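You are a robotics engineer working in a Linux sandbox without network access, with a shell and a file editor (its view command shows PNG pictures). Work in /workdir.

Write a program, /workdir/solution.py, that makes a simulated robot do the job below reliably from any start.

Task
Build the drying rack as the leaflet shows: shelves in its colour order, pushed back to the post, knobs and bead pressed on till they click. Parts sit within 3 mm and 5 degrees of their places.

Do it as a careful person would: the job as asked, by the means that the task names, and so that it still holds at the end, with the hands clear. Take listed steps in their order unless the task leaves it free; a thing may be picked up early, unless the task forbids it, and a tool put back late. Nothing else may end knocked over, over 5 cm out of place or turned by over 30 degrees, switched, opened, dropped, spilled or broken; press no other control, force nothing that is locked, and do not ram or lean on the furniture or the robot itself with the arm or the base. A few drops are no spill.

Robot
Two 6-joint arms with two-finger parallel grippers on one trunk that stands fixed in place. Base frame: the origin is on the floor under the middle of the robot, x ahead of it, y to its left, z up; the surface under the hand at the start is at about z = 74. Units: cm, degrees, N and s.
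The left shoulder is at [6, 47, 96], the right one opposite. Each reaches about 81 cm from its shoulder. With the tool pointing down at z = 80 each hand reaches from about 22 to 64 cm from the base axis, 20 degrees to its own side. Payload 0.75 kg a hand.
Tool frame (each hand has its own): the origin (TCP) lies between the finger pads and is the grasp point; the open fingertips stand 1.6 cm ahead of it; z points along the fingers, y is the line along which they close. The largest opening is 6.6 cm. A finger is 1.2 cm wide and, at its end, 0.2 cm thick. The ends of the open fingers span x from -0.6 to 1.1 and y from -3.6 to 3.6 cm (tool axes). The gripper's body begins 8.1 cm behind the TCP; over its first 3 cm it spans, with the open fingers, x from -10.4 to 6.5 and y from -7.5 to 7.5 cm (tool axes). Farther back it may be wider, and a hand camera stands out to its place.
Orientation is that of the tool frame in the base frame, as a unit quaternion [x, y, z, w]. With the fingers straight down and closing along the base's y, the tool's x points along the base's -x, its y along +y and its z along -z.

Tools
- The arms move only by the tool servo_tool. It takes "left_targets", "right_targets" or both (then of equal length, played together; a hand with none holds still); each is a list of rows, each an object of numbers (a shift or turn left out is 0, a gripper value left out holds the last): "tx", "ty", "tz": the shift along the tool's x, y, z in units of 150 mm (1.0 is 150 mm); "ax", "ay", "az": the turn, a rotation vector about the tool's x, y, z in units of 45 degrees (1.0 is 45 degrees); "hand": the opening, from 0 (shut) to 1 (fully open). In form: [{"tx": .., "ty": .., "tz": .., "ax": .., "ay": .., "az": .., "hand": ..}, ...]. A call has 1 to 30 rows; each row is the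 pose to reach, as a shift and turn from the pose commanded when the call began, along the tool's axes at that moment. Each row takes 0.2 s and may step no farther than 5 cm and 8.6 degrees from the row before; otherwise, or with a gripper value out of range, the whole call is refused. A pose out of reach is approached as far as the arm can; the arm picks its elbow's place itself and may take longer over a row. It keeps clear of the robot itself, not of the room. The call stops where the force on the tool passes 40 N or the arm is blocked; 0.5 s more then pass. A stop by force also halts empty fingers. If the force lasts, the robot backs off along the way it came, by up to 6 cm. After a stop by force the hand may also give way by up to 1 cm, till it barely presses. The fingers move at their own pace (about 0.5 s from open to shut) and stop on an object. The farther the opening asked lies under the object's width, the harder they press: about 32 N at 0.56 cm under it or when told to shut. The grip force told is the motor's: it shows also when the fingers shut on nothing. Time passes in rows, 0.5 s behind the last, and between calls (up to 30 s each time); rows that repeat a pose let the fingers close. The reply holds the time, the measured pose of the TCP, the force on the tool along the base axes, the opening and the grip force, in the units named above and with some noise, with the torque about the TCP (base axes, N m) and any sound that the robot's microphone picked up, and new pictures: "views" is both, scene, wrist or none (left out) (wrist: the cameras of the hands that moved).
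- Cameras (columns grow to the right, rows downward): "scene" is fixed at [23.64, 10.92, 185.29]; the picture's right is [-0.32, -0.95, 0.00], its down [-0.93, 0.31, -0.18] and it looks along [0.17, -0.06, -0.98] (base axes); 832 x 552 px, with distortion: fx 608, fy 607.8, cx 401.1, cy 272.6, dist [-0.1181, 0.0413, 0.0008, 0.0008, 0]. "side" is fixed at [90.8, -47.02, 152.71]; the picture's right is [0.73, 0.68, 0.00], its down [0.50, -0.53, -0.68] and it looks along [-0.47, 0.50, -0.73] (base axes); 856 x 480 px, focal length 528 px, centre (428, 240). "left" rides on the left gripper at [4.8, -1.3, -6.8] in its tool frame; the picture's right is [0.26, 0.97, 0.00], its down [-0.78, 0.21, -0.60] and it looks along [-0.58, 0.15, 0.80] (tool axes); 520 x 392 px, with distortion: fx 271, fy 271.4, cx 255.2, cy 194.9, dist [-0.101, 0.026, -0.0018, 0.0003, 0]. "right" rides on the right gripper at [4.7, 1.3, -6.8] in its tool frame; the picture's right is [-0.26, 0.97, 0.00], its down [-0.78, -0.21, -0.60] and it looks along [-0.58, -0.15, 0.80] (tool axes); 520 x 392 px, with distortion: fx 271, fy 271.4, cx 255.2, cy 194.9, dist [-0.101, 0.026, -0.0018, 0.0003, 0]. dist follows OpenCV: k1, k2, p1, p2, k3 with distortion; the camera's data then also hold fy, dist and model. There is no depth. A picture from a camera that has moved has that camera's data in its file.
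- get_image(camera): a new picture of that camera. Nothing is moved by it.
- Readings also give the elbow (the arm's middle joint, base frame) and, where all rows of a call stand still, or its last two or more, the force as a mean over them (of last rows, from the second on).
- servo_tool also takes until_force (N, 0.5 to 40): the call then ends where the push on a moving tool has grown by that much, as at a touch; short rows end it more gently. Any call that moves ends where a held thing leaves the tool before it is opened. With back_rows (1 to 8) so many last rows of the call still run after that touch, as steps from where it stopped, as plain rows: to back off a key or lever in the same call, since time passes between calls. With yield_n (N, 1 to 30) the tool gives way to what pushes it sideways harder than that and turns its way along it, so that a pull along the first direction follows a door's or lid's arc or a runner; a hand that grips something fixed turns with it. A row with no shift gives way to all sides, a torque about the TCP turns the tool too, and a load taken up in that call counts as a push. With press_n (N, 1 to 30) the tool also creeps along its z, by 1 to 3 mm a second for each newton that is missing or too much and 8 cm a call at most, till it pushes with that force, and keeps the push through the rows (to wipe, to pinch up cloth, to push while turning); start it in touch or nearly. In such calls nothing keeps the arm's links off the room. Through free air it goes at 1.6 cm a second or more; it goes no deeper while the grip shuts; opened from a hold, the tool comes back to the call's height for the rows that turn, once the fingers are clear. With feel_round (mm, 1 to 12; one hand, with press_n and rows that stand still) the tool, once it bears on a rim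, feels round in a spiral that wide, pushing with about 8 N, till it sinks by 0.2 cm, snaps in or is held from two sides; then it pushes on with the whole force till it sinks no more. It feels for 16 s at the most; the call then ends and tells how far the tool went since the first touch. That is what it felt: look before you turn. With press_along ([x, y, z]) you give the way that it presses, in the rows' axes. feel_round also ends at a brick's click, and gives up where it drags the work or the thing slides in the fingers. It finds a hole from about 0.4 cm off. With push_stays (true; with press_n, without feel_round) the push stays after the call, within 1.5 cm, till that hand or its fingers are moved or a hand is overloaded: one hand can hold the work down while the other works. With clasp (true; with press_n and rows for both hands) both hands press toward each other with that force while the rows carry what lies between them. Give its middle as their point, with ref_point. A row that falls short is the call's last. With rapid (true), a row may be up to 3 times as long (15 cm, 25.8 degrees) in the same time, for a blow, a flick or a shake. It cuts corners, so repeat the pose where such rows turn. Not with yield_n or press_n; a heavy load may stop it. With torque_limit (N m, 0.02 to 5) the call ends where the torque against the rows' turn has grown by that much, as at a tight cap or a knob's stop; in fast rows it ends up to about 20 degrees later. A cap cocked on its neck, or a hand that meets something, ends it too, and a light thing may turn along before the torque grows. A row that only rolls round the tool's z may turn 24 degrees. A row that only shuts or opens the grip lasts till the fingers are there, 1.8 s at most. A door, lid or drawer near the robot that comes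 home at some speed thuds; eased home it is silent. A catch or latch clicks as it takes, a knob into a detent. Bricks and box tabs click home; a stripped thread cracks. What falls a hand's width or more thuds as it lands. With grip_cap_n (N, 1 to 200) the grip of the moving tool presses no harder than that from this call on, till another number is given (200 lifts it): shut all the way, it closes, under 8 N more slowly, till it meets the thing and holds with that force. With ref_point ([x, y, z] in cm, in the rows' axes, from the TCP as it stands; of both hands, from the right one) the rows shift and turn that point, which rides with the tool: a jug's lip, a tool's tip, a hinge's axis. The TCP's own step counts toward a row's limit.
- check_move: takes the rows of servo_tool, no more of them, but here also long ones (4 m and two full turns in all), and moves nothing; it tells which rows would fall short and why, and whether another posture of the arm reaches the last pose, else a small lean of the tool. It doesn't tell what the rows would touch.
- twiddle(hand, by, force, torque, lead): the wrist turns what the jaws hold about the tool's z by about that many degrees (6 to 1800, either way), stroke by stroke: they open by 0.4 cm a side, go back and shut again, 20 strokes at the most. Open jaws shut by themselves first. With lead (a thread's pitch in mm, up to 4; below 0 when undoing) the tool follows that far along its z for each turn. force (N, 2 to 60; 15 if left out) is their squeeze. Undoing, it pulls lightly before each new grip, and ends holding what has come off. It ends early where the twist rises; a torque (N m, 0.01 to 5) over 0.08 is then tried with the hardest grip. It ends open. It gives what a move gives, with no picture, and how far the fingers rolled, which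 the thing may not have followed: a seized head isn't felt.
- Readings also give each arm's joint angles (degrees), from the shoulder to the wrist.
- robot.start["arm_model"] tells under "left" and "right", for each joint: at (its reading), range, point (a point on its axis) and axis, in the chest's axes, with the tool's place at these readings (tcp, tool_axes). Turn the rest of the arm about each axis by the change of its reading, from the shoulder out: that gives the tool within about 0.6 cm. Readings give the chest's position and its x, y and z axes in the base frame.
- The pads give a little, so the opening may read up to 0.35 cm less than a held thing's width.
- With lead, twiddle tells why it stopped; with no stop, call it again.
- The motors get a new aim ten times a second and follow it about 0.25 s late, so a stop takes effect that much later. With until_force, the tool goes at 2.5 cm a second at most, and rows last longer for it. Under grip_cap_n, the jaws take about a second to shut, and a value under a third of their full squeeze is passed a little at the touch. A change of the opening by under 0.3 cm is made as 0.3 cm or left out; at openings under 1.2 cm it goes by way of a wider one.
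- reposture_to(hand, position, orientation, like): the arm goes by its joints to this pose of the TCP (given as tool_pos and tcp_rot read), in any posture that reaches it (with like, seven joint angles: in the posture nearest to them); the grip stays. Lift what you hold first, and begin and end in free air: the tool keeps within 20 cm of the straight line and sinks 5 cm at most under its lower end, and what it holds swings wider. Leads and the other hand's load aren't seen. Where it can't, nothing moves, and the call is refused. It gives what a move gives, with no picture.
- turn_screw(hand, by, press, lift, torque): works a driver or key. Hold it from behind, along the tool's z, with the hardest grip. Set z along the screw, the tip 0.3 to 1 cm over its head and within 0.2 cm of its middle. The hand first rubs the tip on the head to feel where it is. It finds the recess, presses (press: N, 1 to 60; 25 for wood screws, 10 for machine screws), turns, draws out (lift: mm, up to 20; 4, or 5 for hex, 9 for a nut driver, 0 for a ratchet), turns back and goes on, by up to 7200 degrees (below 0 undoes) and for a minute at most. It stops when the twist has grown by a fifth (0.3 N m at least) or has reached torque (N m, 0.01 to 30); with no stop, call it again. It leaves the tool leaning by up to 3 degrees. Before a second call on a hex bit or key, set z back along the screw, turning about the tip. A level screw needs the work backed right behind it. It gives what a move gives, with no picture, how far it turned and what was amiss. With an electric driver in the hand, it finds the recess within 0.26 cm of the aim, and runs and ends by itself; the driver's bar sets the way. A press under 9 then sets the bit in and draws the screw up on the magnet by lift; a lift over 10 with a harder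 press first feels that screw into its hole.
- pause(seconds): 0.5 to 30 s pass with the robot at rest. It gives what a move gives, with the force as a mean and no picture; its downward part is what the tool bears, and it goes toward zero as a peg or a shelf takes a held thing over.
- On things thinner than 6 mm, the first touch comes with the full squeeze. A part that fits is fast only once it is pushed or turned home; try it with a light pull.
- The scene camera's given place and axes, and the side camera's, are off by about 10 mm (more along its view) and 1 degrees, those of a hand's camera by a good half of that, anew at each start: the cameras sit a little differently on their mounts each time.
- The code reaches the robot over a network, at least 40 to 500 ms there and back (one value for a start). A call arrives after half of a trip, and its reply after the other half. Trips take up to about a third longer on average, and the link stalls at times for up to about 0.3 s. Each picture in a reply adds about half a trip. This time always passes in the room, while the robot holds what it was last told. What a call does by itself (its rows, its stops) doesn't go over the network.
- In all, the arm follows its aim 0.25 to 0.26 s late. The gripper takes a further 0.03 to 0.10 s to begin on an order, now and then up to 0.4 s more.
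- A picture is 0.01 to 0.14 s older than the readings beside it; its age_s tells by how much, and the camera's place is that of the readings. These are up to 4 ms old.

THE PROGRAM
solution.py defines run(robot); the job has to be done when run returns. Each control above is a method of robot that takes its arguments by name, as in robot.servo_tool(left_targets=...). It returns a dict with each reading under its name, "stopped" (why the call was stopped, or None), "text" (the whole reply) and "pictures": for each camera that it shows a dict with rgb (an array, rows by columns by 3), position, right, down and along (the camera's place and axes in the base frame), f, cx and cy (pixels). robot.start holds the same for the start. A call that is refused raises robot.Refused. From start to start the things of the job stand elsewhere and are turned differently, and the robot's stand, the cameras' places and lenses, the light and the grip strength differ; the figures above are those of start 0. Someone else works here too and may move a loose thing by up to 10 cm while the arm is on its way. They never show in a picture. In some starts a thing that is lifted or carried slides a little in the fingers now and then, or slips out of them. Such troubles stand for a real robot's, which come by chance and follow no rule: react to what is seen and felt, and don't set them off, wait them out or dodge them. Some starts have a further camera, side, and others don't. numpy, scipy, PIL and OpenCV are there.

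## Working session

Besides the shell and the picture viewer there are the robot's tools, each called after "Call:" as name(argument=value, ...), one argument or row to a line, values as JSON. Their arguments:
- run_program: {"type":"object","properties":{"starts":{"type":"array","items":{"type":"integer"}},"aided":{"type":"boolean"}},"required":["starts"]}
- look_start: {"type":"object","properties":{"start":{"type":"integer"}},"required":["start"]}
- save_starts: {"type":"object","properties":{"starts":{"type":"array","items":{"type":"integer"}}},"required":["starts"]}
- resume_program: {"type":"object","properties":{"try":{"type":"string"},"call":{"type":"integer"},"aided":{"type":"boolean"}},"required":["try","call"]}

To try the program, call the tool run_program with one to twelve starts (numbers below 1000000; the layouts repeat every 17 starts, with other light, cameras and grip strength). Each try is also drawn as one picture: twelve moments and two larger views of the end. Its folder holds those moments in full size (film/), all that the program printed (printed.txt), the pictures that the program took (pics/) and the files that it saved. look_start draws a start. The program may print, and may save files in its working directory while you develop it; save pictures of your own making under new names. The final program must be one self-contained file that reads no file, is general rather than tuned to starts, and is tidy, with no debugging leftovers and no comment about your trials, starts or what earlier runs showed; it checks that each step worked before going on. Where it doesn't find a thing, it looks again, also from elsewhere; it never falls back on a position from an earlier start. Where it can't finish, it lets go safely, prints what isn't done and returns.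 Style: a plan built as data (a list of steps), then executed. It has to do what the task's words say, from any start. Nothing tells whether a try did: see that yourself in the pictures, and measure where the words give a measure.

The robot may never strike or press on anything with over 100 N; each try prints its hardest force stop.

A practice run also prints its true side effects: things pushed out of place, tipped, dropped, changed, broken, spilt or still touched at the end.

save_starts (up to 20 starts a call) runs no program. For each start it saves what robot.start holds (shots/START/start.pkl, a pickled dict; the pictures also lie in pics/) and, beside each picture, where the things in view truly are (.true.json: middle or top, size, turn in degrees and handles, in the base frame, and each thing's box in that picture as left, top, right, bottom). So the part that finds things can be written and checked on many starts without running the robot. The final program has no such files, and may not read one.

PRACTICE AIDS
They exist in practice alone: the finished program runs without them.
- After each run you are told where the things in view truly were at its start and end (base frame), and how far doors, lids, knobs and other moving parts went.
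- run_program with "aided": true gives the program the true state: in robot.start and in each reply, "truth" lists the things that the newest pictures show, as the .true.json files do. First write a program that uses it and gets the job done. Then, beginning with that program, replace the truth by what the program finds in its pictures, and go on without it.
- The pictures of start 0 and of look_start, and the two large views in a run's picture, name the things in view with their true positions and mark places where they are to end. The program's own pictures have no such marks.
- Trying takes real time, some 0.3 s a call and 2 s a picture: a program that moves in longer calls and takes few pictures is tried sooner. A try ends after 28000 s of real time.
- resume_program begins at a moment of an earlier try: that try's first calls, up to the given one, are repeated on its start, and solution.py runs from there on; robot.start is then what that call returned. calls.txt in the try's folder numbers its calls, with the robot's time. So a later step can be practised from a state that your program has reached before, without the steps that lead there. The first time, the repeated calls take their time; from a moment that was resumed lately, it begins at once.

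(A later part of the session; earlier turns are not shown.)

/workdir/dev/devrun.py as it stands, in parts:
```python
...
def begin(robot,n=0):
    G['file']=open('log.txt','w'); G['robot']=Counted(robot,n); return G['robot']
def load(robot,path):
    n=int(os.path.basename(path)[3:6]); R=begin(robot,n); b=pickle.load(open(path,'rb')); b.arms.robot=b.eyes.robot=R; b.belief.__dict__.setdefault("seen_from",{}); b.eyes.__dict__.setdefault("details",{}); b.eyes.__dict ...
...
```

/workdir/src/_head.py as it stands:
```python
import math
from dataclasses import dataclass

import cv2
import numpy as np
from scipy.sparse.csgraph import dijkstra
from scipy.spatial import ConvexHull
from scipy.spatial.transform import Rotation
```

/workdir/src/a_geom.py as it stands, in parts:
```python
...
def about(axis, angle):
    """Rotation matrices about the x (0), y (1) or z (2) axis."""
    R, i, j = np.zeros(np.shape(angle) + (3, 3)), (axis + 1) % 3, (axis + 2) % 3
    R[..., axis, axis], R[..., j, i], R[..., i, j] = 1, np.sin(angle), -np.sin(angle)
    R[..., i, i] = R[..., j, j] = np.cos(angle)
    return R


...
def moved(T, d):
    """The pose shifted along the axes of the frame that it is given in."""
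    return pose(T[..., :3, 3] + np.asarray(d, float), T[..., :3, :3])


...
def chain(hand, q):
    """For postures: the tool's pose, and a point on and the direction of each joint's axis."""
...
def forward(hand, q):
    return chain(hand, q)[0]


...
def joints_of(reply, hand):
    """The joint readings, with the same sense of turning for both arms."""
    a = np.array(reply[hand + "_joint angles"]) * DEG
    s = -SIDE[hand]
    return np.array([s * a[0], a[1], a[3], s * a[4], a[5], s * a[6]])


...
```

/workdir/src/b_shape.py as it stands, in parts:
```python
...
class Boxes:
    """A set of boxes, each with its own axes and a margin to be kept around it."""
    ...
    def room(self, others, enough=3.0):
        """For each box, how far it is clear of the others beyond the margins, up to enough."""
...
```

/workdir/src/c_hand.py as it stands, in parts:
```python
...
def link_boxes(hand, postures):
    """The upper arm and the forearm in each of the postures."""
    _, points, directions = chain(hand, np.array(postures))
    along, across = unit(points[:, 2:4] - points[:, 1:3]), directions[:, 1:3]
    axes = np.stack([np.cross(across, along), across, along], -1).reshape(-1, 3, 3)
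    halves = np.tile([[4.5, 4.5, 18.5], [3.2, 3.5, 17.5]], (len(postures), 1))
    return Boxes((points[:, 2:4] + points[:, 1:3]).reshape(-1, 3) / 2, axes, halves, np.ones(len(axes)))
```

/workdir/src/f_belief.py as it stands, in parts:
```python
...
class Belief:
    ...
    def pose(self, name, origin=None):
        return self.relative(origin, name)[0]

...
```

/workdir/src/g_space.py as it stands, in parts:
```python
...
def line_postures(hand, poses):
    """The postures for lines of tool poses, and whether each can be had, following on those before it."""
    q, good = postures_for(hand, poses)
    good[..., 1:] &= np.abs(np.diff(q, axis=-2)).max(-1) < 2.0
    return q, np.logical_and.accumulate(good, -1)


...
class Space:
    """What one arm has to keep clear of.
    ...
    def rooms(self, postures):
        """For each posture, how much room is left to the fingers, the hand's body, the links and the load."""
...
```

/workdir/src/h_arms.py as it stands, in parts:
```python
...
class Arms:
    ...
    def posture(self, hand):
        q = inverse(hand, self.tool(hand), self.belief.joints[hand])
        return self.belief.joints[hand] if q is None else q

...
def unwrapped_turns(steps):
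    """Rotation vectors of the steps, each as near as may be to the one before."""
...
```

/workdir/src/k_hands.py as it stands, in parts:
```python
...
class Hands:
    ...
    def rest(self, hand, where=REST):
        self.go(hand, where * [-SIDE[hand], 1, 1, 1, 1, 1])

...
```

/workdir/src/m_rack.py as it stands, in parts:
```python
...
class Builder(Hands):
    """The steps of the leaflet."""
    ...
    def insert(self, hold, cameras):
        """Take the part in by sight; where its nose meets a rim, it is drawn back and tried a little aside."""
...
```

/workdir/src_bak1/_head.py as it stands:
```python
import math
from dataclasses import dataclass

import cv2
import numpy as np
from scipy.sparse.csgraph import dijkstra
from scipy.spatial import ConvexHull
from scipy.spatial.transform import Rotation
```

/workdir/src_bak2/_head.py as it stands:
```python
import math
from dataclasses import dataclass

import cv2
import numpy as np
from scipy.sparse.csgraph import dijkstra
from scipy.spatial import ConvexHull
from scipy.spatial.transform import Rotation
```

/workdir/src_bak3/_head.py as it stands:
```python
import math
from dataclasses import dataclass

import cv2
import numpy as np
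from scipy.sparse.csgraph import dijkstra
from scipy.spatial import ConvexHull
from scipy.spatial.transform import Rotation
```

```bash
cd /workdir && cat dev/lib.py dev/ed.py dev/devrun.py dev/x5.py dev/y2.py dev/summ.py dev/lg.sh dev/fake.py dev/t13.py dev/fk.sh
```

```text
import glob,os
_here='/workdir/src'
for _f in ['_head.py']+sorted(os.path.basename(f) for f in glob.glob(_here+'/[a-y]_*.py')):
    exec(compile(open(_here+'/'+_f).read(),_here+'/'+_f,'exec'),globals())
import pickle,json,sys,time
np.set_printoptions(precision=2,suppress=True,linewidth=200)
def sub(p,*pairs):
    p='/workdir/src/'+p; s=open(p).read()
    for a,b in pairs:
        assert a in s,(p,a); s=s.replace(a,b)
    open(p,'w').write(s)
def between(p,a,b,new):
    p='/workdir/src/'+p; s=open(p).read(); i=s.index(a); j=s.index(b,i) if b else len(s)
    open(p,'w').write(s[:i]+new+s[j:])
"""Development harness: tracing, truth start, checkpoints."""
import lib
from lib import *
import traceback
class Counted:
    def __init__(s,robot,n=0): s.robot=robot; s.n=n; s.start=robot.start; s.Refused=robot.Refused; s.last=robot.start; s.truth={}
    def __getattr__(s,k):
        f=getattr(s.robot,k)
        def g(**kw):
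            r=f(**kw); s.n+=1
            if 'time' in r: s.last=r
            extra={a:b for a,b in r.items() if not a.startswith(('left_','right_','chest','time','text','pictures','truth','stopped','taken','stops so','left joints','right joints'))}
            if extra or r['stopped']: log('   !',k,r['stopped'],extra)
            CALLS.append((s.n,k,kw,{a:b for a,b in r.items() if a not in('pictures','text')}))
            return r
        return g
CALLS=[]; G={}
def log(*a):
    R=G.get('robot'); line=('%4d %6.1f '%(R.n,R.last['time']) if R else '')+' '.join(str(x) for x in a).replace('array','')
    G['file'].write(line+'\n'); G['file'].flush()
U=np.array([1,1,1,57.3,57.3,57.3])
def trace(kind,*a):
    if kind=='see':
        cam,name,view,m,prior,sur=a
        log('  see',cam,name,'sup %.2f n %d far %.0f sur %.0f'%(m.support,len(m.points),norm(m.points.mean(0)),sur),offset(prior,m.pose)*U)
        if G.get('view') is not view: G['view']=view; G['im']=cv2.resize(view.rgb[...,::-1],None,fx=2,fy=2,interpolation=cv2.INTER_CUBIC)
        for u,v in (view.project(m.points)+0.5)*2-0.5: cv2.circle(G['im'],(int(round(u)),int(round(v))),1,(0,255,0) if m.support>=lib.SURE else (255,0,255),-1)
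        os.makedirs('ov',exist_ok=True); cv2.imwrite('ov/%03d_%s.jpg'%(G['robot'].n,cam),G['im'])
    elif kind=='nose':
        b,h=a; seat=b.seats[h.name]; P=b.belief.pose('nose','mouth')@inv(h.put); sh=b.short(h); S=seat.before(sh)
        log('  nose %5.2f'%sh,apply(P,seat.nose)-apply(S,seat.nose),offset(S,P)[3:]/DEG,b.arms.reply[h.hand+'_contact_force'],'sd',np.sqrt(np.diag((lambda L:L@b.belief.doubt('nose','mouth')@L.T)(lever(apply(P,seat.nose)-(P@h.put)[:3,3])))[:3]))
    elif kind=='press':
        b,h,N,goals,pushes=a
        log('  press',N,'short %.2f'%b.short(h),*[(hand,offset(goals[hand],b.arms.tool(hand))*U,b.arms.reply[hand+'_contact_force']) for hand in goals])
    elif kind=='seat': log('  seat',a[0],a[1]*U)
    else: log(' ',kind,*a)
lib.trace=trace
def start_truth(layout):
    th={}
    for f in glob.glob(f'/workdir/shots/{layout}/pics/*.true.json'):
        for t in json.load(open(f))['things']: th[t['name'],tuple(t['centre'])]=t
    return list(th.values())
def which_layout(start):
    b=[t for t in start['truth'] if t['name']=='rack base'][0]['centre']
    return min(range(17),key=lambda s:norm(np.array([t for t in start_truth(s) if t['name']=='rack base'][0]['centre'])-b))
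def colour_of(layout,t):
    st=pickle.load(open(f'/workdir/shots/{layout}/start.pkl','rb')); best=None
    for cam in('scene','side'):
        p=st['pictures'][cam]; v=View(p)
        for tt in json.load(open(f'/workdir/shots/{layout}/pics/000_{cam}.true.json'))['things']:
            if tt['name']==t['name'] and tt['centre']==t['centre'] and 'box' in tt:
                x0,y0,x1,y1=tt['box']; px=v.rgb[max(y0,0):y1,max(x0,0):x1].reshape(-1,3).astype(float); r,g,b=px.T; s=px.sum(1)+30
                sc={'blue':((b-r)/s>0.2)&(b>g*1.2)&(g>r),'green':((g-r)/s>0.15)&(g>b*1.2),'yellow':((g-b)/s>0.24)&(r>g),'red':((r-g)/s>0.3)}
                for c,m in sc.items():
                    if (c in('blue','yellow'))==(t['centre'][1]>np.mean([u['centre'][1] for u in start_truth(layout) if u['name']=='side panel'])) and len(m) and (best is None or m.mean()>best[0]): best=(m.mean(),c)
    return best[1] if best else '?'
def true_poses(layout):
    out={}; T=start_truth(layout); pans=sorted([t for t in T if t['name']=='side panel'],key=lambda t:-t['centre'][1])
    for t,nm,sg in zip(pans,('left','right'),(1,-1)):
        yaw=(t['yaw']-(0 if sg>0 else 180))*DEG; P=flat(*t['centre'][:2],74.6+TENON,yaw)@shift(-0.4*sg,0,0); out[nm+' panel']=P
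        out[nm+' board']=moved(P@shift(12.5*sg,-10,0),EZ*(74-P[2,3]))
    for t in T:
        n=t['name']; c=np.array(t['centre']); yaw=t.get('yaw',0)*DEG
        if n=='rack base': out['base']=flat(c[0],c[1],76,yaw)
        if n=='stop post': out['post']=flat(c[0],c[1],74.6,0)
        if n=='yoke': out['yoke']=flat(c[0],c[1],76.03,yaw)
        if n=='handle rod': out['rod']=frame(c,out['left board'][:3,0],EZ)@shift(z=-6.42)
        if n=='end bead': out['bead']=frame(c,out['right board'][:3,0],EZ)
        if n=='slatted shelf': out[colour_of(layout,t)+' shelf']=flat(c[0],c[1],c[2]-0.89,yaw)@shift(0,2.28,0)
        if n=='shelf knob': out[colour_of(layout,t)+' knob']=flat(*c,0)@turn(EX,(t['tilt'] if t['tilt']>60 else 0)*DEG)
    for kind in(' shelf',' knob'):
        if '?'+kind in out: out[[c+kind for c in COLOURS if c+kind not in out][0]]=out.pop('?'+kind)
    return out
def init_from_truth(b,layout):
    for n,T in true_poses(layout).items():
        b.belief.put(n,T,spread((0.15,0.15,0.05),(0.3,0.3,1.0)) if 'shelf' not in n and 'knob' not in n else spread(0.2,(3,3,1)))
def save(b,step):
    R=G['robot']; b.arms.robot=b.eyes.robot=None; rep=b.arms.reply; b.arms.reply=None
    pickle.dump(b,open('ck_%03d_%s.pkl'%(R.n,step.replace(' ','_')),'wb')); b.arms.robot=b.eyes.robot=R; b.arms.reply=rep
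def begin(robot,n=0):
    G['file']=open('log.txt','w'); G['robot']=Counted(robot,n); return G['robot']
def load(robot,path):
    n=int(os.path.basename(path)[3:6]); R=begin(robot,n); b=pickle.load(open(path,'rb')); b.arms.robot=b.eyes.robot=R; b.belief.__dict__.setdefault("seen_from",{}); b.eyes.__dict__.setdefault("details",{}); b.eyes.__dict__.setdefault("slack",{}); b.arms.read(R.start); return b
def finish():
    pickle.dump(CALLS,open('calls.pkl','wb'))
def steps(b,plan):
    try:
        for name,f in plan:
            save(b,name); log('STEP',name)
            for attempt in range(3):
                try: f(); break
                except Trouble as e:
                    log('TROUBLE',e)
                    if b.holds or attempt==2: raise
    except Exception as e:
        log(traceback.format_exc()); print('failed',name,repr(e))
    finish()
def find_ck(start):
    """The newest checkpoint that was saved at the moment this resumed try begins."""
    best=None
    for f in sorted(glob.glob('/workdir/runs/*/ck_*.pkl')):
        d=os.path.dirname(f); n=int(os.path.basename(f)[3:6])
        if not os.path.exists(d+'/log.txt'): continue
        if d not in G: G[d]={int(l[:4]):float(l[5:12]) for l in open(d+'/log.txt') if l[:4].strip().isdigit() and ' STEP ' in l}
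        if abs(G[d].get(n,-9)-start['time'])<3.0:
            b=pickle.load(open(f,'rb'))
            e=sum(norm(b.belief.joints[h]-joints_of(start,h)) for h in SIDE)+abs(G[d][n]-start['time'])*0.001
            if best is None or e<=best[0]+1e-9: best=e,f
    return best[1]
def resume(robot):
    f=find_ck(robot.start); b=load(robot,f); log('from',f)
    b.seats=dict(SEATS)
    for i,c in enumerate(COLOURS): b.seats[c+' shelf']=shelf_seat(i); b.seats[c+' knob']=knob_seat(c)
    return b,os.path.basename(f)[7:-4].replace('_',' ')
from devrun import *
def plan(b):
    for i,c in enumerate(COLOURS): b.seats[c+' shelf']=shelf_seat(i); b.seats[c+' knob']=knob_seat(c)
    def survey():
        for h in SIDE: b.rest(h)
        b.eyes.look('scene',*b.things())
        for h in SIDE:
            T=b.belief.pose('base'); P=apply(T,KINDS['base'].shape.corners[::3])
            if b.watch(h,P,26): b.eyes.look(h,'base',h+' board')
            b.rest(h)
    P=[('survey',survey),('base',b.square_base)]+[(n,lambda n=n:b.fit(n)) for n in('left panel','right panel','post','yoke','rod')]+[('bead',b.fit_bead)]
    for c in COLOURS: P+=[(c+' shelf',lambda c=c:b.fit(c+' shelf')),(c+' knob',lambda c=c:b.fit_knob(c+' knob'))]
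    return P
def run(robot):
    R=begin(robot); b=Builder(R); init_from_truth(b,which_layout(robot.start))
    steps(b,plan(b))
from devrun import *
from x5 import plan
def run(robot):
    b,step=resume(robot); P=plan(b); names=[n for n,_ in P]
    steps(b,P[names.index(step):])
import sys,re
for d in sys.argv[1:]:
    out=[]; cur=None
    for l in open(d+'/log.txt'):
        if ' STEP ' in l:
            cur=dict(name=l.split('STEP ')[1].strip(),n=int(l[:4]),t=float(l[5:12]),peck=0,wig=0,poke=0,grip=0,notes=[],N=None,end=0); out.append(cur)
        if cur is None: continue
        try: cur['end']=float(l[5:12])
        except ValueError: pass
        cur['peck']+='note peck' in l; cur['wig']+='wiggled' in l; cur['poke']+='miss poke' in l; cur['grip']+='note grip' in l
        if '  press ' in l: cur['N']=l.split('press ')[1].split()[0]
        if 'heard' in l: cur['notes'].append(re.findall("heard': '([^']*)",l)[0])
        if 'stopped in' in l: cur['notes'].append('STOP')
        if 'TROUBLE' in l: cur['notes'].append('T:'+l.split('TROUBLE ')[1].strip()[:50])
    sh=lambda n:n.replace(' panel','P').replace(' shelf','S').replace(' knob','K').replace('left','L').replace('right','R')
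    print(d.split('/')[-1],'; '.join('%s@%d %ds'%(sh(c['name']),c['n'],c['end']-c['t'])+''.join(' %s%d'%(k[:2] if k!='wig' else 'w',c[k]) for k in('grip','peck','wig','poke') if c[k]>(k in('grip','peck')))+(' N'+c['N'] if c['N'] else '')+(' '+','.join(c['notes']) if c['notes'] else '') for c in out))
# usage: lg.sh run step-regex next-regex [grep -v pattern]
awk "/STEP $2/{f=1;next} /STEP /{f=0} f" /workdir/runs/$1/log.txt | grep -v "${3:- see }" | sed "s/ sd \[.*//; s/  */ /g; s/\[ /[/g; s/ \]/]/g; s/'//g; s/[()]//g; s/, / /g" | cut -c1-${W:-150}
"""A kinematic stand-in for the robot, to try the planning."""
import devrun
from devrun import *
class Fake:
    class Refused(Exception): pass
    def __init__(s,layout):
        s.start=pickle.load(open(f'/workdir/shots/{layout}/start.pkl','rb')); s.t=0; s.b=None
        s.q={h:inverse(h,tool_of(s.start,h),joints_of(s.start,h)) for h in SIDE}; s.cmd={h:forward(h,s.q[h]) for h in SIDE}; s.w={h:6.6 for h in SIDE}; s.width=None
    def reply(s):
        r={'time':s.t,'stopped':None,'pictures':{}}
        for h in SIDE:
            T=forward(h,s.q[h]); a=s.q[h]/DEG; g=-SIDE[h]
            r.update({h+'_tool_pos':T[:3,3],h+'_tcp_rot':Rotation.from_matrix(T[:3,:3]).as_quat(),h+'_joint angles':[g*a[0],a[1],0,a[2],g*a[3],a[4],g*a[5]],h+'_grip_width':s.w[h],h+'_gripper_force':0,h+'_contact_force':[0,0,0]})
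        return r
    def servo_tool(s,rapid=False,**kw):
        for h in SIDE:
            rows=kw.get(h+'_targets')
            if not rows: continue
            assert len(rows)<=30; C=s.cmd[h]; last=C
            for r in rows:
                T=C@pose(np.array([r.get(k,0) for k in('tx','ty','tz')])*15,rot(np.array([r.get(k,0) for k in('ax','ay','az')])*45*DEG))
                cm,an=gap(last,T); assert cm<(15 if rapid else 5) and an<(25.8 if rapid else 8.6)*DEG,(cm,an/DEG); last=T
                qc=inverse(h,T,s.q[h])
                if qc is None: log('FAKE out of reach',h); continue
                s.q[h]=np.clip(s.q[h],qc-PLAY,qc+PLAY)
                if 'hand' in r: s.w[h]=r['hand']*6.6 if r['hand']>0 else s.width
            s.cmd[h]=last; n=len(rows)
        s.t+=0.2*n+0.75; return s.reply()
    def get_image(s,camera): s.t+=0.4; return s.reply()
def make(layout):
    F=Fake(layout); R=begin(F); lib.find_mount=lambda h,s:(CAMERA_MOUNT[h],1)
    b=Builder(R); init_from_truth(b,layout)
    def look(cam,*names): R.get_image(camera=cam); return set(names)
    b.eyes.look=look; take=b.pinch
    def t(hold): F.width=hold.grip.width; return take(hold)
    b.pinch=t; devrun.save=lambda *a:None
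    return b
from fake import *
import re
os.makedirs('/tmp/fk',exist_ok=True); os.chdir('/tmp/fk')
for layout in map(int,sys.argv[1:]):
    t0=time.time(); b=make(layout)
    if 'red knob' not in b.belief.local: b.belief.put('red knob',flat(30,-55,74.9,0),spread(.1,1))
    for i,c in enumerate(COLOURS): b.seats[c+' shelf']=shelf_seat(i); b.seats[c+' knob']=knob_seat(c)
    b.press=lambda hold,backing=None:b.along(hold,[0.2,0]) or True
    def fit(n):
        try: b.fit_bead() if n=='bead' else b.fit_knob(n) if 'knob' in n else b.fit(n)
        except Trouble as e:
            log('note FAIL',n,e); pickle.dump((b.belief,b.arms.opening),open('/tmp/fail_%d_%s.pkl'%(layout,n.replace(' ','_')),'wb')); raise
    plan=[('base',b.square_base)]+[(n,lambda n=n:fit(n)) for n in['left panel','right panel','post','yoke','rod','bead']+[c+k for c in COLOURS for k in(' shelf',' knob')]]
    steps(b,plan); L=open('log.txt').read().split('\n')
    N=[l[l.index('note')+5:] for l in L if 'note' in l]
    B=b.belief.pose('base')
    print(layout,'%.0fs'%(time.time()-t0),'site %.0f %.0f %.0f'%(*B[:2,3],yaw_of(B)/DEG+90),[n[5:] for n in N if n.startswith('site cost')],[re.sub(r' grip \d+| stops 2|choice |cost ','',n) for n in N if n.startswith('choice') and (float(n.split('cost ')[1].split()[0])>2 or 'stops 2' not in n)],[n for n in N if 'no clear' in n or 'FAIL' in n][:2],[l for l in L if 'FAKE' in l][:1],flush=True)
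cd /workdir/dev; S=${1:-t13}; sed 's#/tmp/fk#/tmp/fk2#g' $S.py > /workdir/dev/_b.py; python $S.py 0 1 2 3 4 5 6 7 8 > /tmp/a.txt 2>&1 & python _b.py 9 10 11 12 13 14 15 16 > /tmp/b.txt 2>&1; wait; cat /tmp/a.txt /tmp/b.txt | sed "s/'//g; s/ shelf//g; s/ panel//g; s/left/L/g; s/right/R/g"
```

```bash
cd /workdir && W=190 bash dev/lg.sh 027_start0 "blue knob" XXX | head -40; echo; W=190 bash dev/lg.sh 027_start0 "bead" | head -50
```

```text
 358 696.4 note choice blue knob left cost 0.4 grip 4 stops 2
 361 708.5 see left blue knob sup 0.68 n 79 far 12 sur 6 [-0.05 0.1 -0.4 3.35 1.43 0.88]
 365 715.5 miss take [-0.14 0.2 -0.15]
 367 718.2 note grip blue knob 2.00 for 2.10 force 31.7
 369 720.4 see left blue knob sup 0.81 n 58 far 10 sur 12 [0.04 -0.21 0.23 -0.55 0.2 -0.04]
 373 739.1 see left base sup 0.64 n 682 far 14 sur 0 [0.02 -0.02 0.06 -0.06 0. 0.03]
 373 739.1 see left blue shelf sup 0.72 n 697 far 15 sur 0 [0. -0.05 0.1 0.14 0.01 -0.03]
 373 739.1 see left blue knob sup 0.76 n 55 far 10 sur 9 [-0.02 -0.02 0.35 0.52 -0.11 0.02]
 373 739.1 see left mouth sup 0.93 n 22 far 14 sur 1 [0.01 -0. -0.04 -0.09 -0.04 0.01]
 374 739.1 see right base sup 0.64 n 441 far 26 sur 1 [-0.08 -0.1 -0.01 -0. -0.36 -0.08]
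 374 739.1 see right blue shelf sup 0.68 n 400 far 28 sur 1 [-0. -0.05 0. 0.3 -0.06 0.12]
 374 739.1 see right blue knob sup 0.89 n 22 far 22 sur 33 [0.04 -0. -0.03 6.93 -6.38 6.93]
 374 739.1 see right mouth sup 0.82 n 80 far 22 sur 2 [0.02 0.04 -0.03 -0.15 0.13 0.05]
 374 739.1 nose 3.21 [-0.23 0.07 -0.] [-9.7 2.02 -0.53] [-5.4 14.1 1.4]
 374 739.1 note peck blue knob 1.0 [0. 0.] mouth [0. 0.02 0.01]
 376 743.5 see left blue shelf sup 0.74 n 752 far 14 sur 1 [0.01 0.02 0.08 -0.17 -0.08 -0.09]
 376 743.5 see left blue knob sup 0.74 n 55 far 9 sur 23 [-0.08 0.07 0.14 -7.06 -4.09 -1.16]
 377 743.5 see right blue shelf sup 0.67 n 354 far 28 sur 0 [0. -0.02 0.02 0.09 0.03 0.02]
 377 743.5 see right blue knob sup 0.61 n 17 far 24 sur 645 [-1.48 -0.16 1.79 -5.46 5.38 -4.13]
 377 743.5 nose -0.34 [-0. 2.26 -0.] [6.73 0.42 0.23] [0.8 -2.4 2.9]
 379 749.0 see left blue shelf sup 0.75 n 635 far 15 sur 71 [-0.21 0.86 0.2 -0.12 -0.11 0.2]
 379 749.0 see left blue knob sup 0.28 n 63 far 10 sur 357 [-0.18 1.67 -1.55 12.09 4.79 4.5]
 380 749.0 see right blue shelf sup 0.70 n 413 far 27 sur 0 [0.01 -0.03 0.03 0.08 0.17 0.06]
 380 749.0 see right blue knob sup 0.92 n 23 far 20 sur 556 [1.7 0.54 -1.61 4.73 -4.48 3.]
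 380 749.0 nose 2.94 [0.08 -0.73 0.] [-7.33 -0.4 0.06] [-1.6 2.3 3.0]
 382 753.3 see left blue shelf sup 0.79 n 734 far 14 sur 1 [0.01 0.02 0.06 -0.29 -0.08 -0.]
 382 753.3 see left blue knob sup 0.68 n 55 far 9 sur 8 [-0.03 0.11 0.1 0.16 -1.09 -0.19]
 383 753.3 see right blue shelf sup 0.69 n 417 far 27 sur 0 [0.01 -0.02 0.03 0.01 0.2 -0.03]
 383 753.3 see right blue knob sup 0.70 n 21 far 21 sur 15 [0.01 0.1 0.01 1.04 -1.47 -0.38]
 383 753.3 nose 1.62 [0.2 -0.06 0.] [0.82 0.41 -0.6] [1.4 -4.7 3.7]
 384 757.6 nose 0.50 [0. -0.04 0.] [0.1 0.04 0.08] [0.3 -0.9 3.1]
 385 757.6 see left blue shelf sup 0.63 n 702 far 13 sur 31 [0.05 0.08 -0.14 1.99 1.17 1.02]
 385 757.6 see left blue knob sup 0.64 n 56 far 9 sur 16 [-0.06 0.01 0.13 -0.24 -1.7 -0.46]
 386 757.6 see right blue shelf sup 0.39 n 409 far 28 sur 23 [0.06 0.02 0.04 -1.11 1.33 -2.03]
 386 757.6 see right blue knob sup 0.59 n 21 far 22 sur 14 [-0.07 0.04 0.09 0.02 -0.16 -1.26]
 386 757.6 nose 0.99 [0.07 0.06 -0.] [-4.29 2.02 -0.2] [0.3 -0.9 3.1]
 387 761.6 ! servo_tool None {left hand out of reach approached as far as the arm can: "row 6 row 6: the arm would meet the robots body; short by 0.8 cm and 1.0 degrees"}
 387 761.6 note wiggled
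 388 761.6 see left blue shelf sup 0.70 n 750 far 13 sur 21 [0.11 0.12 -0.2 1.56 0.44 -0.09]
 388 761.6 see left blue knob sup 0.61 n 55 far 9 sur 14 [-0.05 0.02 0.1 0.26 -1.55 -0.37]

 272 542.4 note choice bead right cost 0.7 grip 6 stops 2
 277 553.5 miss take [-0.2 0.12 -0.04]
 279 556.2 note grip bead 2.05 for 2.20 force 32.0
 285 567.8 nose 3.64 [0.07 -0.58 0.] [0.22 -0.06 0.16] [-1.2 -0.3 -5.4]
 288 572.2 nose 1.77 [0.01 -0.25 -0.] [0.02 -0.33 0.53] [-4.3 -2.2 -2.7]
 293 583.9 miss take [0.03 -0.16 0.13]
 295 586.6 note grip rod 2.03 for 2.11 force 31.9
 295 586.6 note peck bead 1.0 [0. 0.] mouth [-0.01 0. 0.03]
 297 589.4 nose 1.51 [0.33 0.43 0.] [0.22 -0.13 2.06] [-0.7 -0.5 -1.4]
 299 592.9 nose 1.54 [-0.04 -0.03 -0.] [-0.08 0.15 1.3] [4.6 3.0 1.6]
 300 596.0 nose 1.17 [0.33 -0.27 0.] [-0.42 -0.44 0.12] [-6.8 -9.1 -0.4]
 301 596.0 nose 1.03 [0.26 -0.23 -0.] [-0.84 -0.85 0.56] [-6.8 -9.1 -0.4]
 302 601.1 note wiggled
 303 601.1 nose 0.54 [0.03 0.16 0.] [0.68 0.6 0.2] [4.0 2.9 3.1]
 304 603.6 press 2 short 0.26 right [-0.15 0.24 0.12 0.02 -0.17 0.35] [-7.0 -6.6 -3.3] left [-0.02 -0.07 0.06 -0.18 -0.  0.08] [1.2 -0.3 -4.3]
 305 605.4 press 4 short 0.24 right [0.08 0.06 -0.09 -0.16 -0.37 -0.37] [1.7 -6.3 3.6] left [0.06 -0.06 0.08 -0.04 -0.45 0.01] [-3.0 4.4 -5.1]
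 306 607.1 press 6 short 0.15 right [-0.06 0.07 -0.16 -0.14 0.1  0.16] [-8.4 -14.1 -1.7] left [0.02 0.01 0.08 -0.18 0.02 -0.27] [-3.2 5.7 -4.5]
 307 608.9 press 8 short 0.17 right [0.06 0.01 -0.12 -0.27 0.21 -0.06] [-7.2 -17.5 -2.5] left [0.12 0.01 0.11 -0.22 -0.16 -0.04] [-0.1 4.6 -3.4]
 308 610.6 press 10 short 0.14 right [0.05 0.06 -0.13 -0.32 0.18 0.36] [-3.1 -16.3 -1.2] left [0.09 0.01 0.12 -0.05 -0.27 0.01] [-2.2 8.7 -2.9]
 309 612.4 press 12 short -0.00 right [-0.13 0.11 -0.02 -0.6  0.76 0.53] [11.5 -9.2 3.8] left [-0.13 0.02 0.07 -0.14 -0.63 0.08] [-0.5 7.4 -2.8]
 310 614.2 press 14 short -0.30 right [-0.2  0.24 -0.16 0.51 -0.81 -0.46] [20.2 -4.7 2.4] left [-0.13 -0.03 0.03 -0.37 -1.27 0.42] [1.7 6.0 0.1]
 311 616.0 press 16 short -1.10 right [-0.66 0.59 0.13 0.58 -0.56 0.28] [-4.5 -21.5 -2.3] left [-0.03 -0.2  -0.03 0.26 1.27 -0.58] [-12.9 19.8 -0.3]
 315 622.1 seat bead [-0.05 0.12 -0.01 0.41 -0.17 0.96]
 318 626.4 seat rod [-0.13 -0.02 -0.02 -1.22 0.15 -0.31]
```

```bash
cd /workdir && python - <<'E'
import sys; sys.path.insert(0,'dev')
from lib import *
C=pickle.load(open('runs/027_start0/calls.pkl','rb')) if os.path.exists('runs/027_start0/calls.pkl') else None
for n,k,kw,r in C:
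    if n in (384,387):
        print(n,k)
        for h in SIDE:
            q=joints_of(r,h); T,P,A=chain(h,q)
            print(h,q/DEG,T[:3,3],T[:3,2],T[:3,0],'wrist',P[3],'elbow',P[2])
import glob
cnt={}
for f in sorted(glob.glob('runs/0*/log.txt')):
    for l in open(f):
        if 'reach' in l and 'servo_tool' in l:
            cnt.setdefault(f,[]).append(l.strip()[:4]+' '+l.split('can')[-1][:110].strip())
for f in cnt: print(f,len(cnt[f]),cnt[f][0])
E
```

```text
384 servo_tool
left [-73.3  58.   49.9  37.3  78.1  75.8] [33.52 -3.53 81.53] [ 0.56  0.21 -0.8 ] [0.75 0.29 0.59] wrist [22.43 -7.76 97.59] elbow [ 14.22  19.59 106.81]
right [  34.5   20.8  136.9  120.    45.8 -118. ] [ 31.57 -14.38  83.99] [ 0.14  0.85 -0.51] [-0.69 -0.28 -0.66] wrist [ 28.78 -31.34  94.16] elbow [ 19.4  -37.79 121.91]
387 servo_tool
left [-74.6  58.4  51.3  42.   77.3  70.7] [33.49 -3.71 81.39] [ 0.62  0.21 -0.76] [0.69 0.3  0.65] wrist [21.12 -7.9  96.5 ] elbow [ 13.62  19.33 106.61]
right [  34.5   20.8  136.9  120.    45.8 -118. ] [ 31.57 -14.38  83.99] [ 0.14  0.85 -0.51] [-0.69 -0.28 -0.66] wrist [ 28.78 -31.34  94.16] elbow [ 19.4  -37.79 121.91]
runs/010_start0/log.txt 25 183  ': 'row 3 (row 3: the arm would meet the other arm; short by 1.1 cm and 6.0 degrees)'}
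runs/013_start15/log.txt 12 188  ': 'row 2 (row 2: joint 3 at its end (1 is at the shoulder); short by 0.3 cm and 1.0 degrees)'}
runs/019_start15/log.txt 2 254  ': 'row 2 (row 2: the arm would meet the other arm; short by 1.6 cm and 2.0 degrees)'}
runs/019_start9/log.txt 7 159  ': 'row 7 (row 7: the arm would meet the other arm; short by 0.3 cm and 0.0 degrees)'}
runs/027_start0/log.txt 18 387  ': "row 6 (row 6: the arm would meet the robot's body; short by 0.8 cm and 1.0 degrees)"}
```

```bash
cd /workdir && cat > dev/x12.py <<'E'
from devrun import *
def run(robot):
    R=begin(robot); b=Builder(R); rng=np.random.default_rng(0); out=[]
    for h in SIDE: b.rest(h)
    for hand in SIDE:
        b.rest(OTHER[hand],ASIDE); b.rest(hand)
        n=0
        while n<110:
            tilt=rng.uniform(10,65)*DEG; sw=rng.uniform(-70,70)*DEG; roll=rng.uniform(-180,180)*DEG
            Rm=about(2,sw)@about(1,np.pi-tilt)@about(2,roll)
            T=pose((rng.uniform(24,38),rng.uniform(-15,30)*SIDE[hand],rng.uniform(76,86)),Rm)
            path=[moved(T,np.array([1,0,1])*d) for d in (6,4,2,0)]
            q,good=line_postures(hand,np.array(path))
            if not good.all(): continue
            sp=Space(hand,2.0,[FURNITURE[1:2]]); r=sp.rooms(q).min(0)
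            if not (r[0]>2.9 and r[-1]<0.5): continue
            T0=forward(hand,b.belief.joints[hand]+b.arms.lead[hand].now)
            steps=[inv(T0)@P for P in [moved(path[0],EZ*8),path[0],path[-1]]]
            rows=[dict(zip(("tx","ty","tz","ax","ay","az"),map(float,np.r_[D[:3,3]/15,w/(45*DEG)]))) for D,w in zip(steps,unwrapped_turns(steps))]
            try: a=robot.check_move(**{hand+'_targets':rows})
            except robot.Refused as e: print('ref',e); continue
            n+=1; out.append((hand,T,a['text']))
        b.rest(hand,ASIDE)
    pickle.dump(out,open('out.pkl','wb')); print(out[0][2][:600]); print(out[1][2][:600])
E
cat > solution.py <<'E'
import sys; sys.path.insert(0,'/workdir/dev')
from x12 import run
E
```

```text
(no output)
```

Call:
run_program(
  starts=[0],
  aided=true,
)

```text
start 0: the program ran to its end; ended at 119 s after 228 calls; force stops 0; side effects: none; picture: runs/028_start0/film.png
truly, at the start (base frame, cm): rack base middle [51.2, 2.3, 75.0], turned -22.0 degrees; side panel middle [54.0, 43.1, 85.4], turned -90.0 degrees; side panel middle [51.9, -39.0, 85.4], turned 87.0 degrees; stop post middle [50.5, 19.5, 82.1], turned -90.0 degrees; yoke middle [55.4, -25.1, 76.0], turned -93.0 degrees; handle rod middle [57.1, 27.9, 76.1], turned 0.0 degrees; slatted shelf middle [40.0, 20.5, 75.5], turned 95.0 degrees; slatted shelf middle [35.4, -33.3, 75.5], turned -93.0 degrees; slatted shelf middle [37.3, 48.2, 75.4], turned 90.0 degrees; slatted shelf middle [36.2, -18.8, 75.5], turned -93.0 degrees; end bead middle [49.3, -15.3, 75.7], turned 177.0 degrees; shelf knob middle [61.6, 16.3, 75.2], turned 131.0 degrees; shelf knob middle [46.6, -10.9, 75.3], turned -178.0 degrees; shelf knob middle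 [63.3, 24.3, 74.9], turned 24.0 degrees; shelf knob middle [48.2, -27.5, 75.5], turned -37.0 degrees; rack board middle [42.6, -26.4, 75.1], turned -93.0 degrees
truly, at the end (base frame, cm): rack base middle [51.2, 2.3, 75.0], turned -22.0 degrees; side panel middle [54.0, 43.1, 85.4], turned -90.0 degrees; side panel middle [51.9, -39.0, 85.4], turned 87.0 degrees; stop post middle [50.5, 19.5, 82.1], turned -90.0 degrees; yoke middle [55.4, -25.1, 76.0], turned -93.0 degrees; handle rod middle [57.1, 27.9, 76.1], turned 0.0 degrees; slatted shelf middle [40.0, 20.5, 75.5], turned 95.0 degrees; slatted shelf middle [35.4, -33.3, 75.5], turned -93.0 degrees; slatted shelf middle [37.3, 48.2, 75.4], turned 90.0 degrees; slatted shelf middle [36.2, -18.8, 75.5], turned -93.0 degrees; end bead middle [49.3, -15.3, 75.7], turned 177.0 degrees; shelf knob middle [61.6, 16.3, 75.2], turned 131.0 degrees; shelf knob middle [46.6, -10.9, 75.3], turned -178.0 degrees; shelf knob middle [63.3, 24.3, 74.9], turned 24.0 degrees; shelf knob middle [48.2, -27.5, 75.5], turned -37.0 degrees
left hand would fall short: row 1, 2, 3 (row 1: joint 6 at its end (1 is at the shoulder); short by 1.3 cm and 15.0 degrees; another posture of the arm reaches the last pose)
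left hand would fall short: row 1, 2, 3 (row 1: joint 6 at its end (1 is at the shoulder); short by 1.3 cm and 13.0 degrees; another posture of the arm reaches the last pose)
```

```bash
cd /workdir && python - <<'E'
import sys,re; sys.path.insert(0,'dev')
from lib import *
O=pickle.load(open('runs/028_start0/out.pkl','rb'))
import collections
print(collections.Counter(re.sub(r'[\d.]+','#',t)[:110] for _,_,t in O).most_common(12))
rows=[]
for hand,T,t in O:
    if 'row 1' in t or 'row 2' in t or 'joint' in t: continue
    m=re.search(r"robot's body; short by ([\d.]+)",t); s=float(m.group(1)) if m else 0
    P=moved(T,np.array([1,0,1])*s/2**.5); q=posture(hand,P)
    if q is None: continue
    plat=Boxes.of((-40,18,-75,75,60,PLATFORM))
    hb=HAND_BODY.at(P); hb.margins=hb.margins*0; r=hb.room(plat,9); lk=link_boxes(hand,[q]); lk.margins=lk.margins*0
    rows.append((s,r.min(),r.argmin(),lk.room(plat,9).min(),*hb.centres[r.argmin()]))
rows=np.array(rows); print(len(rows)); print(rows[np.argsort(rows[:,0])].round(1))
E
```

```text
[('every row is in reach', 117), ("right hand would fall short: row # (row #: the arm would meet the robot's body; short by # cm and # degrees; n", 35), ("left hand would fall short: row # (row #: the arm would meet the robot's body; short by # cm and # degrees; no", 25), ('left hand would fall short: row #, #, # (row #: joint # at its end (# is at the shoulder); short by # cm and #', 17), ('right hand would fall short: row #, #, # (row #: joint # at its end (# is at the shoulder); short by # cm and ', 17), ('left hand would fall short: row #, # (row #: joint # at its end (# is at the shoulder); short by # cm and # de', 3), ("right hand would fall short: row #, #, # (row #: the arm can't take that pose from this posture; short by # cm", 2), ("left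 hand would fall short: row #, #, # (row #: the arm can't take that pose from this posture; short by # cm ", 1), ("left hand would fall short: row # (row #: the arm would meet the robot's body; short by # cm and # degrees; an", 1), ('right hand would fall short: row # (row #: the arm is stretched; short by # cm and # degrees; another posture ', 1), ('right hand would fall short: row #, # (row #: joint # at its end (# is at the shoulder); short by # cm and # d', 1)]
178
[[  0.    0.    0.  ...  26.1   6.4  85.8]
 [  0.    0.    0.  ...  26.   22.7  84.7]
 [  0.    0.    0.  ...  23.6   9.3  87.7]
 ...
 [  3.5   0.    5.  ...  20.3  -7.9  84.4]
 [  3.5   0.    0.  ...  23.9 -17.5  87.2]
 [  3.6   0.    5.  ...  19.8 -16.9  84.5]]
```

```bash
cd /workdir && python - <<'E'
import sys,re; sys.path.insert(0,'dev')
from lib import *
O=pickle.load(open('runs/028_start0/out.pkl','rb'))
rows=[]
for hand,T,t in O:
    if 'row 1' in t or 'row 2' in t or 'joint' in t: continue
    m=re.search(r"robot's body; short by ([\d.]+)",t); s=float(m.group(1)) if m else 0
    P=moved(T,np.array([1,0,1])*s/2**.5); q=posture(hand,P)
    if q is None: continue
    plat=Boxes.of((-40,18,-75,75,60,PLATFORM))
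    hb=HAND_BODY.at(P); hb.margins=hb.margins*0; r=hb.room(plat,9.); lk=link_boxes(hand,[q]); lk.margins=lk.margins*0
    rows.append((s,r.min(),r.argmin(),r[5],*hb.centres[5]))
rows=np.array(rows); B=rows[rows[:,0]>0]; F=rows[rows[:,0]==0]
for r in B[np.argsort(-B[:,1])][::3]: print(r.round(1))
print('free'); 
for k in range(6):
    f=F[F[:,2]==k]; g=B[B[:,2]==k]
    if len(f) or len(g): print(k,'free',len(f),np.sort(f[:,1])[:6].round(1),'blocked',len(g),np.sort(g[:,1])[-6:].round(1))
E
```

```text
[ 3.5  0.2  5.   0.2 20.3 -7.9 84.4]
[  0.5  -0.1   5.   -0.1  19.8 -11.5  82.8]
[ 1.4 -0.2  4.  -0.1 20.  15.9 80.3]
[ 3.  -0.3  5.  -0.3 20.3 -9.1 84.5]
[  1.9  -0.3   5.   -0.3  20.3 -18.4  83.2]
[ 3.3 -0.5  0.   9.  21.  -4.9 95.7]
[ 2.9 -0.6  0.   6.  24.7 -3.8 89.6]
[  3.6  -0.6   5.   -0.6  19.8 -16.9  84.5]
[ 1.6 -0.7  5.  -0.7 15.3  7.  85.5]
[  2.9  -0.8   5.   -0.8  19.3 -16.5  85.1]
[ 2.3 -0.9  0.   3.5 24.3  2.9 83.5]
[  2.1  -0.9   5.   -0.9  17.  -13.7  85.9]
[ 1.6 -1.   5.  -1.  18.6 -5.3 85.7]
[ 1.2 -1.1  1.   9.  23.6 -0.7 96.3]
[ 2.  -1.2  1.   9.  26.8 23.2 94. ]
[  0.4  -1.3   0.    4.9  19.2 -14.5  91.1]
[ 0.5 -1.4  1.   9.  31.3 14.7 88.9]
[  0.7  -1.6   0.    6.3  17.6 -10.4  92.1]
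[ 0.4 -1.9  1.   7.6 27.7 -7.  89.8]
[ 2.  -2.2  1.   9.  23.6 -2.8 95.3]
[ 0.8 -2.5  1.   9.  27.2 17.1 92. ]
free
0 free 30 [-1.5 -1.2 -1.1 -1.  -0.7 -0.2] blocked 19 [-0.6 -0.5 -0.5 -0.3 -0.2 -0.1]
1 free 27 [-2.5 -1.7 -1.5 -1.4 -1.2 -1.1] blocked 14 [-1.2 -1.1 -0.9 -0.9 -0.7 -0.2]
3 free 0 [] blocked 1 [0.1]
4 free 23 [-2.  -1.7 -1.4 -1.4 -1.1 -1. ] blocked 4 [-2.5 -2.  -1.8 -0.2]
5 free 37 [-1.5 -1.3 -1.2 -1.  -0.9 -0.5] blocked 23 [-0.3 -0.3 -0.1 -0.1  0.1  0.2]
```

```bash
cd /workdir && for s in 15 9; do for c in blue green yellow red; do echo "== $s $c"; W=120 bash dev/lg.sh 027_start$s "$c knob" | grep -E "press|heard|seat" | head -9 | cut -d' ' -f4-; done; done 2>/dev/null | head -70
```

```text
== 15 blue
press 2 short -0.06 left [-0.02 0.08 -0.21 0.34 -0.02 -0.1] [-2.7 1.3 3.2]
press 4 short -0.41 left [-0.09 0.08 -0.35 0.44 0.09 0.02] [0.0 -3.3 5.3]
press 6 short -0.61 left [-0.1  0.07 -0.2  0.2  0.34 0.1] [-2.0 0.5 11.8]
press 8 short -0.67 left [-0.1  0.02 -0.06 -0.15 0.23 0.16] [-2.7 1.4 15.8]
! servo_tool None {heard: snap}
press 10 short -0.89 left [-0.07 -0.06 -0.22 -0.49 -0.11 -0.01] [-3.5 -1.2 14.8]
seat blue knob [0.03 0.01 0.09 -1.05 0.08 2.88]
seat blue shelf [0.08 -0.32 0.2 1.71 -0.31 -0.76]
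seat blue shelf [0.07 -0.06 0.11 1.05 -0.13 -0.78]
== 15 green
press 2 short 0.39 right [-0.15 -0.2  -0.33 -0.42 0.4  -0.46] [-1.8 -5.0 1.5]
press 4 short -0.12 right [-0.05 -0.  -0.5  -0.04 0.18 0.48] [1.4 2.7 3.7]
press 6 short -0.69 right [-0.1  -0.1  -0.57 0.11 0.17 0.03] [0.5 3.3 6.1]
! servo_tool None {heard: snap}
press 8 short -1.00 right [-0.14 0.02 -0.31 0.46 -0.18 -0.18] [0.0 3.5 16.8]
seat green knob [0.07 -0. -0.13 0.16 0.14 -0.44]
seat green shelf [-0.1 -0.14 0.17 0.62 -0.54 0.77]
== 15 yellow
press 2 short -0.12 left [-0.09 0.24 -0.66 0.51 0.23 -0.03] [1.3 -3.2 3.0]
press 4 short -0.57 left [-0.21 -0.07 -0.45 0.04 0.14 -0.16] [2.5 -2.6 9.0]
! servo_tool None {heard: snap}
press 6 short -0.87 left [-0.23 -0.09 -0.3  -0.2  -0.08 -0.29] [1.3 -6.3 14.8]
seat yellow knob [-0.02 -0.04 0.05 0.26 -0.37 -0.1]
seat yellow shelf [0.02 -0.29 0.06 0.26 0.05 -1.29]
seat yellow shelf [0.01 -0.08 0.05 0.21 0.01 -1.37]
== 15 red
press 2 short -0.10 right [0.  -0.05 -0.47 -0.13 -0.11 -0.04] [1.0 3.2 3.9]
press 4 short -0.59 right [-0.15 -0.09 -0.49 -0.29 0.22 -0.17] [0.1 2.8 5.9]
press 6 short -1.28 right [-0.25 -0.02 -0.68 -0.32 0.45 0.07] [-1.6 1.4 7.4]
press 8 short -1.41 right [-0.23 0.1  -0.13 0.05 0.27 0.19] [-0.9 5.1 17.1]
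press 10 short -1.55 right [-0.23 0.21 -0.14 0.56 -0.13 0.07] [-1.6 5.5 20.9]
! servo_tool None {heard: snap}
press 12 short -1.57 right [-0.24 0.14 -0.02 0.68 -0.23 0.07] [-4.9 -0.9 17.8]
seat red knob [0.01 -0.02 -0.06 5.46 0.19 -0.63]
seat red shelf [-0.05 -0.2 0. -0.59 -0.01 1.09]
== 9 blue
press 2 short 0.26 left [-0.05 0.15 -0.45 0.33 0.27 0.07] [-3.4 3.1 2.6]
press 4 short -0.15 left [-0.06 0.04 -0.41 0.1  0.18 0.] [-0.9 -0.9 5.5]
press 6 short -0.33 left [-0.07 0.04 -0.19 0.04 -0.15 0.2] [-2.3 -1.1 11.3]
! servo_tool None {heard: snap}
press 8 short -0.59 left [-0.13 -0.01 -0.27 -0.26 -0.12 -0.23] [-2.2 -1.2 13.3]
seat blue knob [-0.05 0.07 0.06 -3.59 1.04 -2.14]
seat blue shelf [0.03 0.05 0.17 1.92 0.87 -0.51]
== 9 green
press 2 short -0.11 right [-0.1  -0.23 -0.36 -0.39 0.2  0.08] [-3.3 -6.0 2.4]
press 4 short -0.50 right [-0.07 -0.08 -0.39 0.17 0.17 0.17] [-0.8 2.1 4.4]
press 6 short -0.65 right [-0.03 0.01 -0.16 0.71 -0.21 0.26] [-2.9 0.0 11.5]
press 8 short -0.69 right [-0.02 0.05 -0.04 0.84 -0.32 0.17] [-1.7 0.0 14.1]
! servo_tool None {heard: snap}
press 10 short -0.85 right [-0.02 0.11 -0.16 -1.27 0.26 -0.2] [-4.8 -10.0 14.5]
seat green knob [0.04 0.18 -0.17 11.95 -2.21 -0.9]
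seat green shelf [-0.14 -0.06 0.06 0.44 0.39 -0.15]
== 9 yellow
press 2 short -0.80 left [-0.05 0.09 -0.23 0.22 0.16 -0.07] [0.2 -1.9 2.9]
press 4 short -1.22 left [-0.06 0.04 -0.43 0.11 0.21 -0.13] [0.3 -1.5 5.8]
press 6 short -1.45 left [-0.13 -0.06 -0.22 0.11 -0.15 -0.27] [-0.1 -0.8 11.5]
press 8 short -1.53 left [-0.13 -0.11 -0.09 -0.23 -0.04 -0.19] [-5.5 5.4 13.1]
press 10 short -1.74 left [-0.11 -0.09 -0.2  -0.37 -0.11 -0.24] [-4.3 3.7 14.1]
press 12 short -1.83 left [-0.07 0.01 -0.09 -0.21 -0.28 0.12] [-5.7 5.2 16.5]
press 14 short -1.84 left [-0.07 -0.02 -0.01 -0.33 -0.35 -0.26] [-0.8 -6.8 23.8]
press 16 short -1.87 left [-0.08 -0.1  -0.02 -0.56 -0.29 -0.16] [-0.3 -7.1 27.8]
press 18.5 short -1.81 left [-0.06 -0.07 0.04 1.13 0.49 -0.06] [-8.7 7.5 20.1]
== 9 red
```

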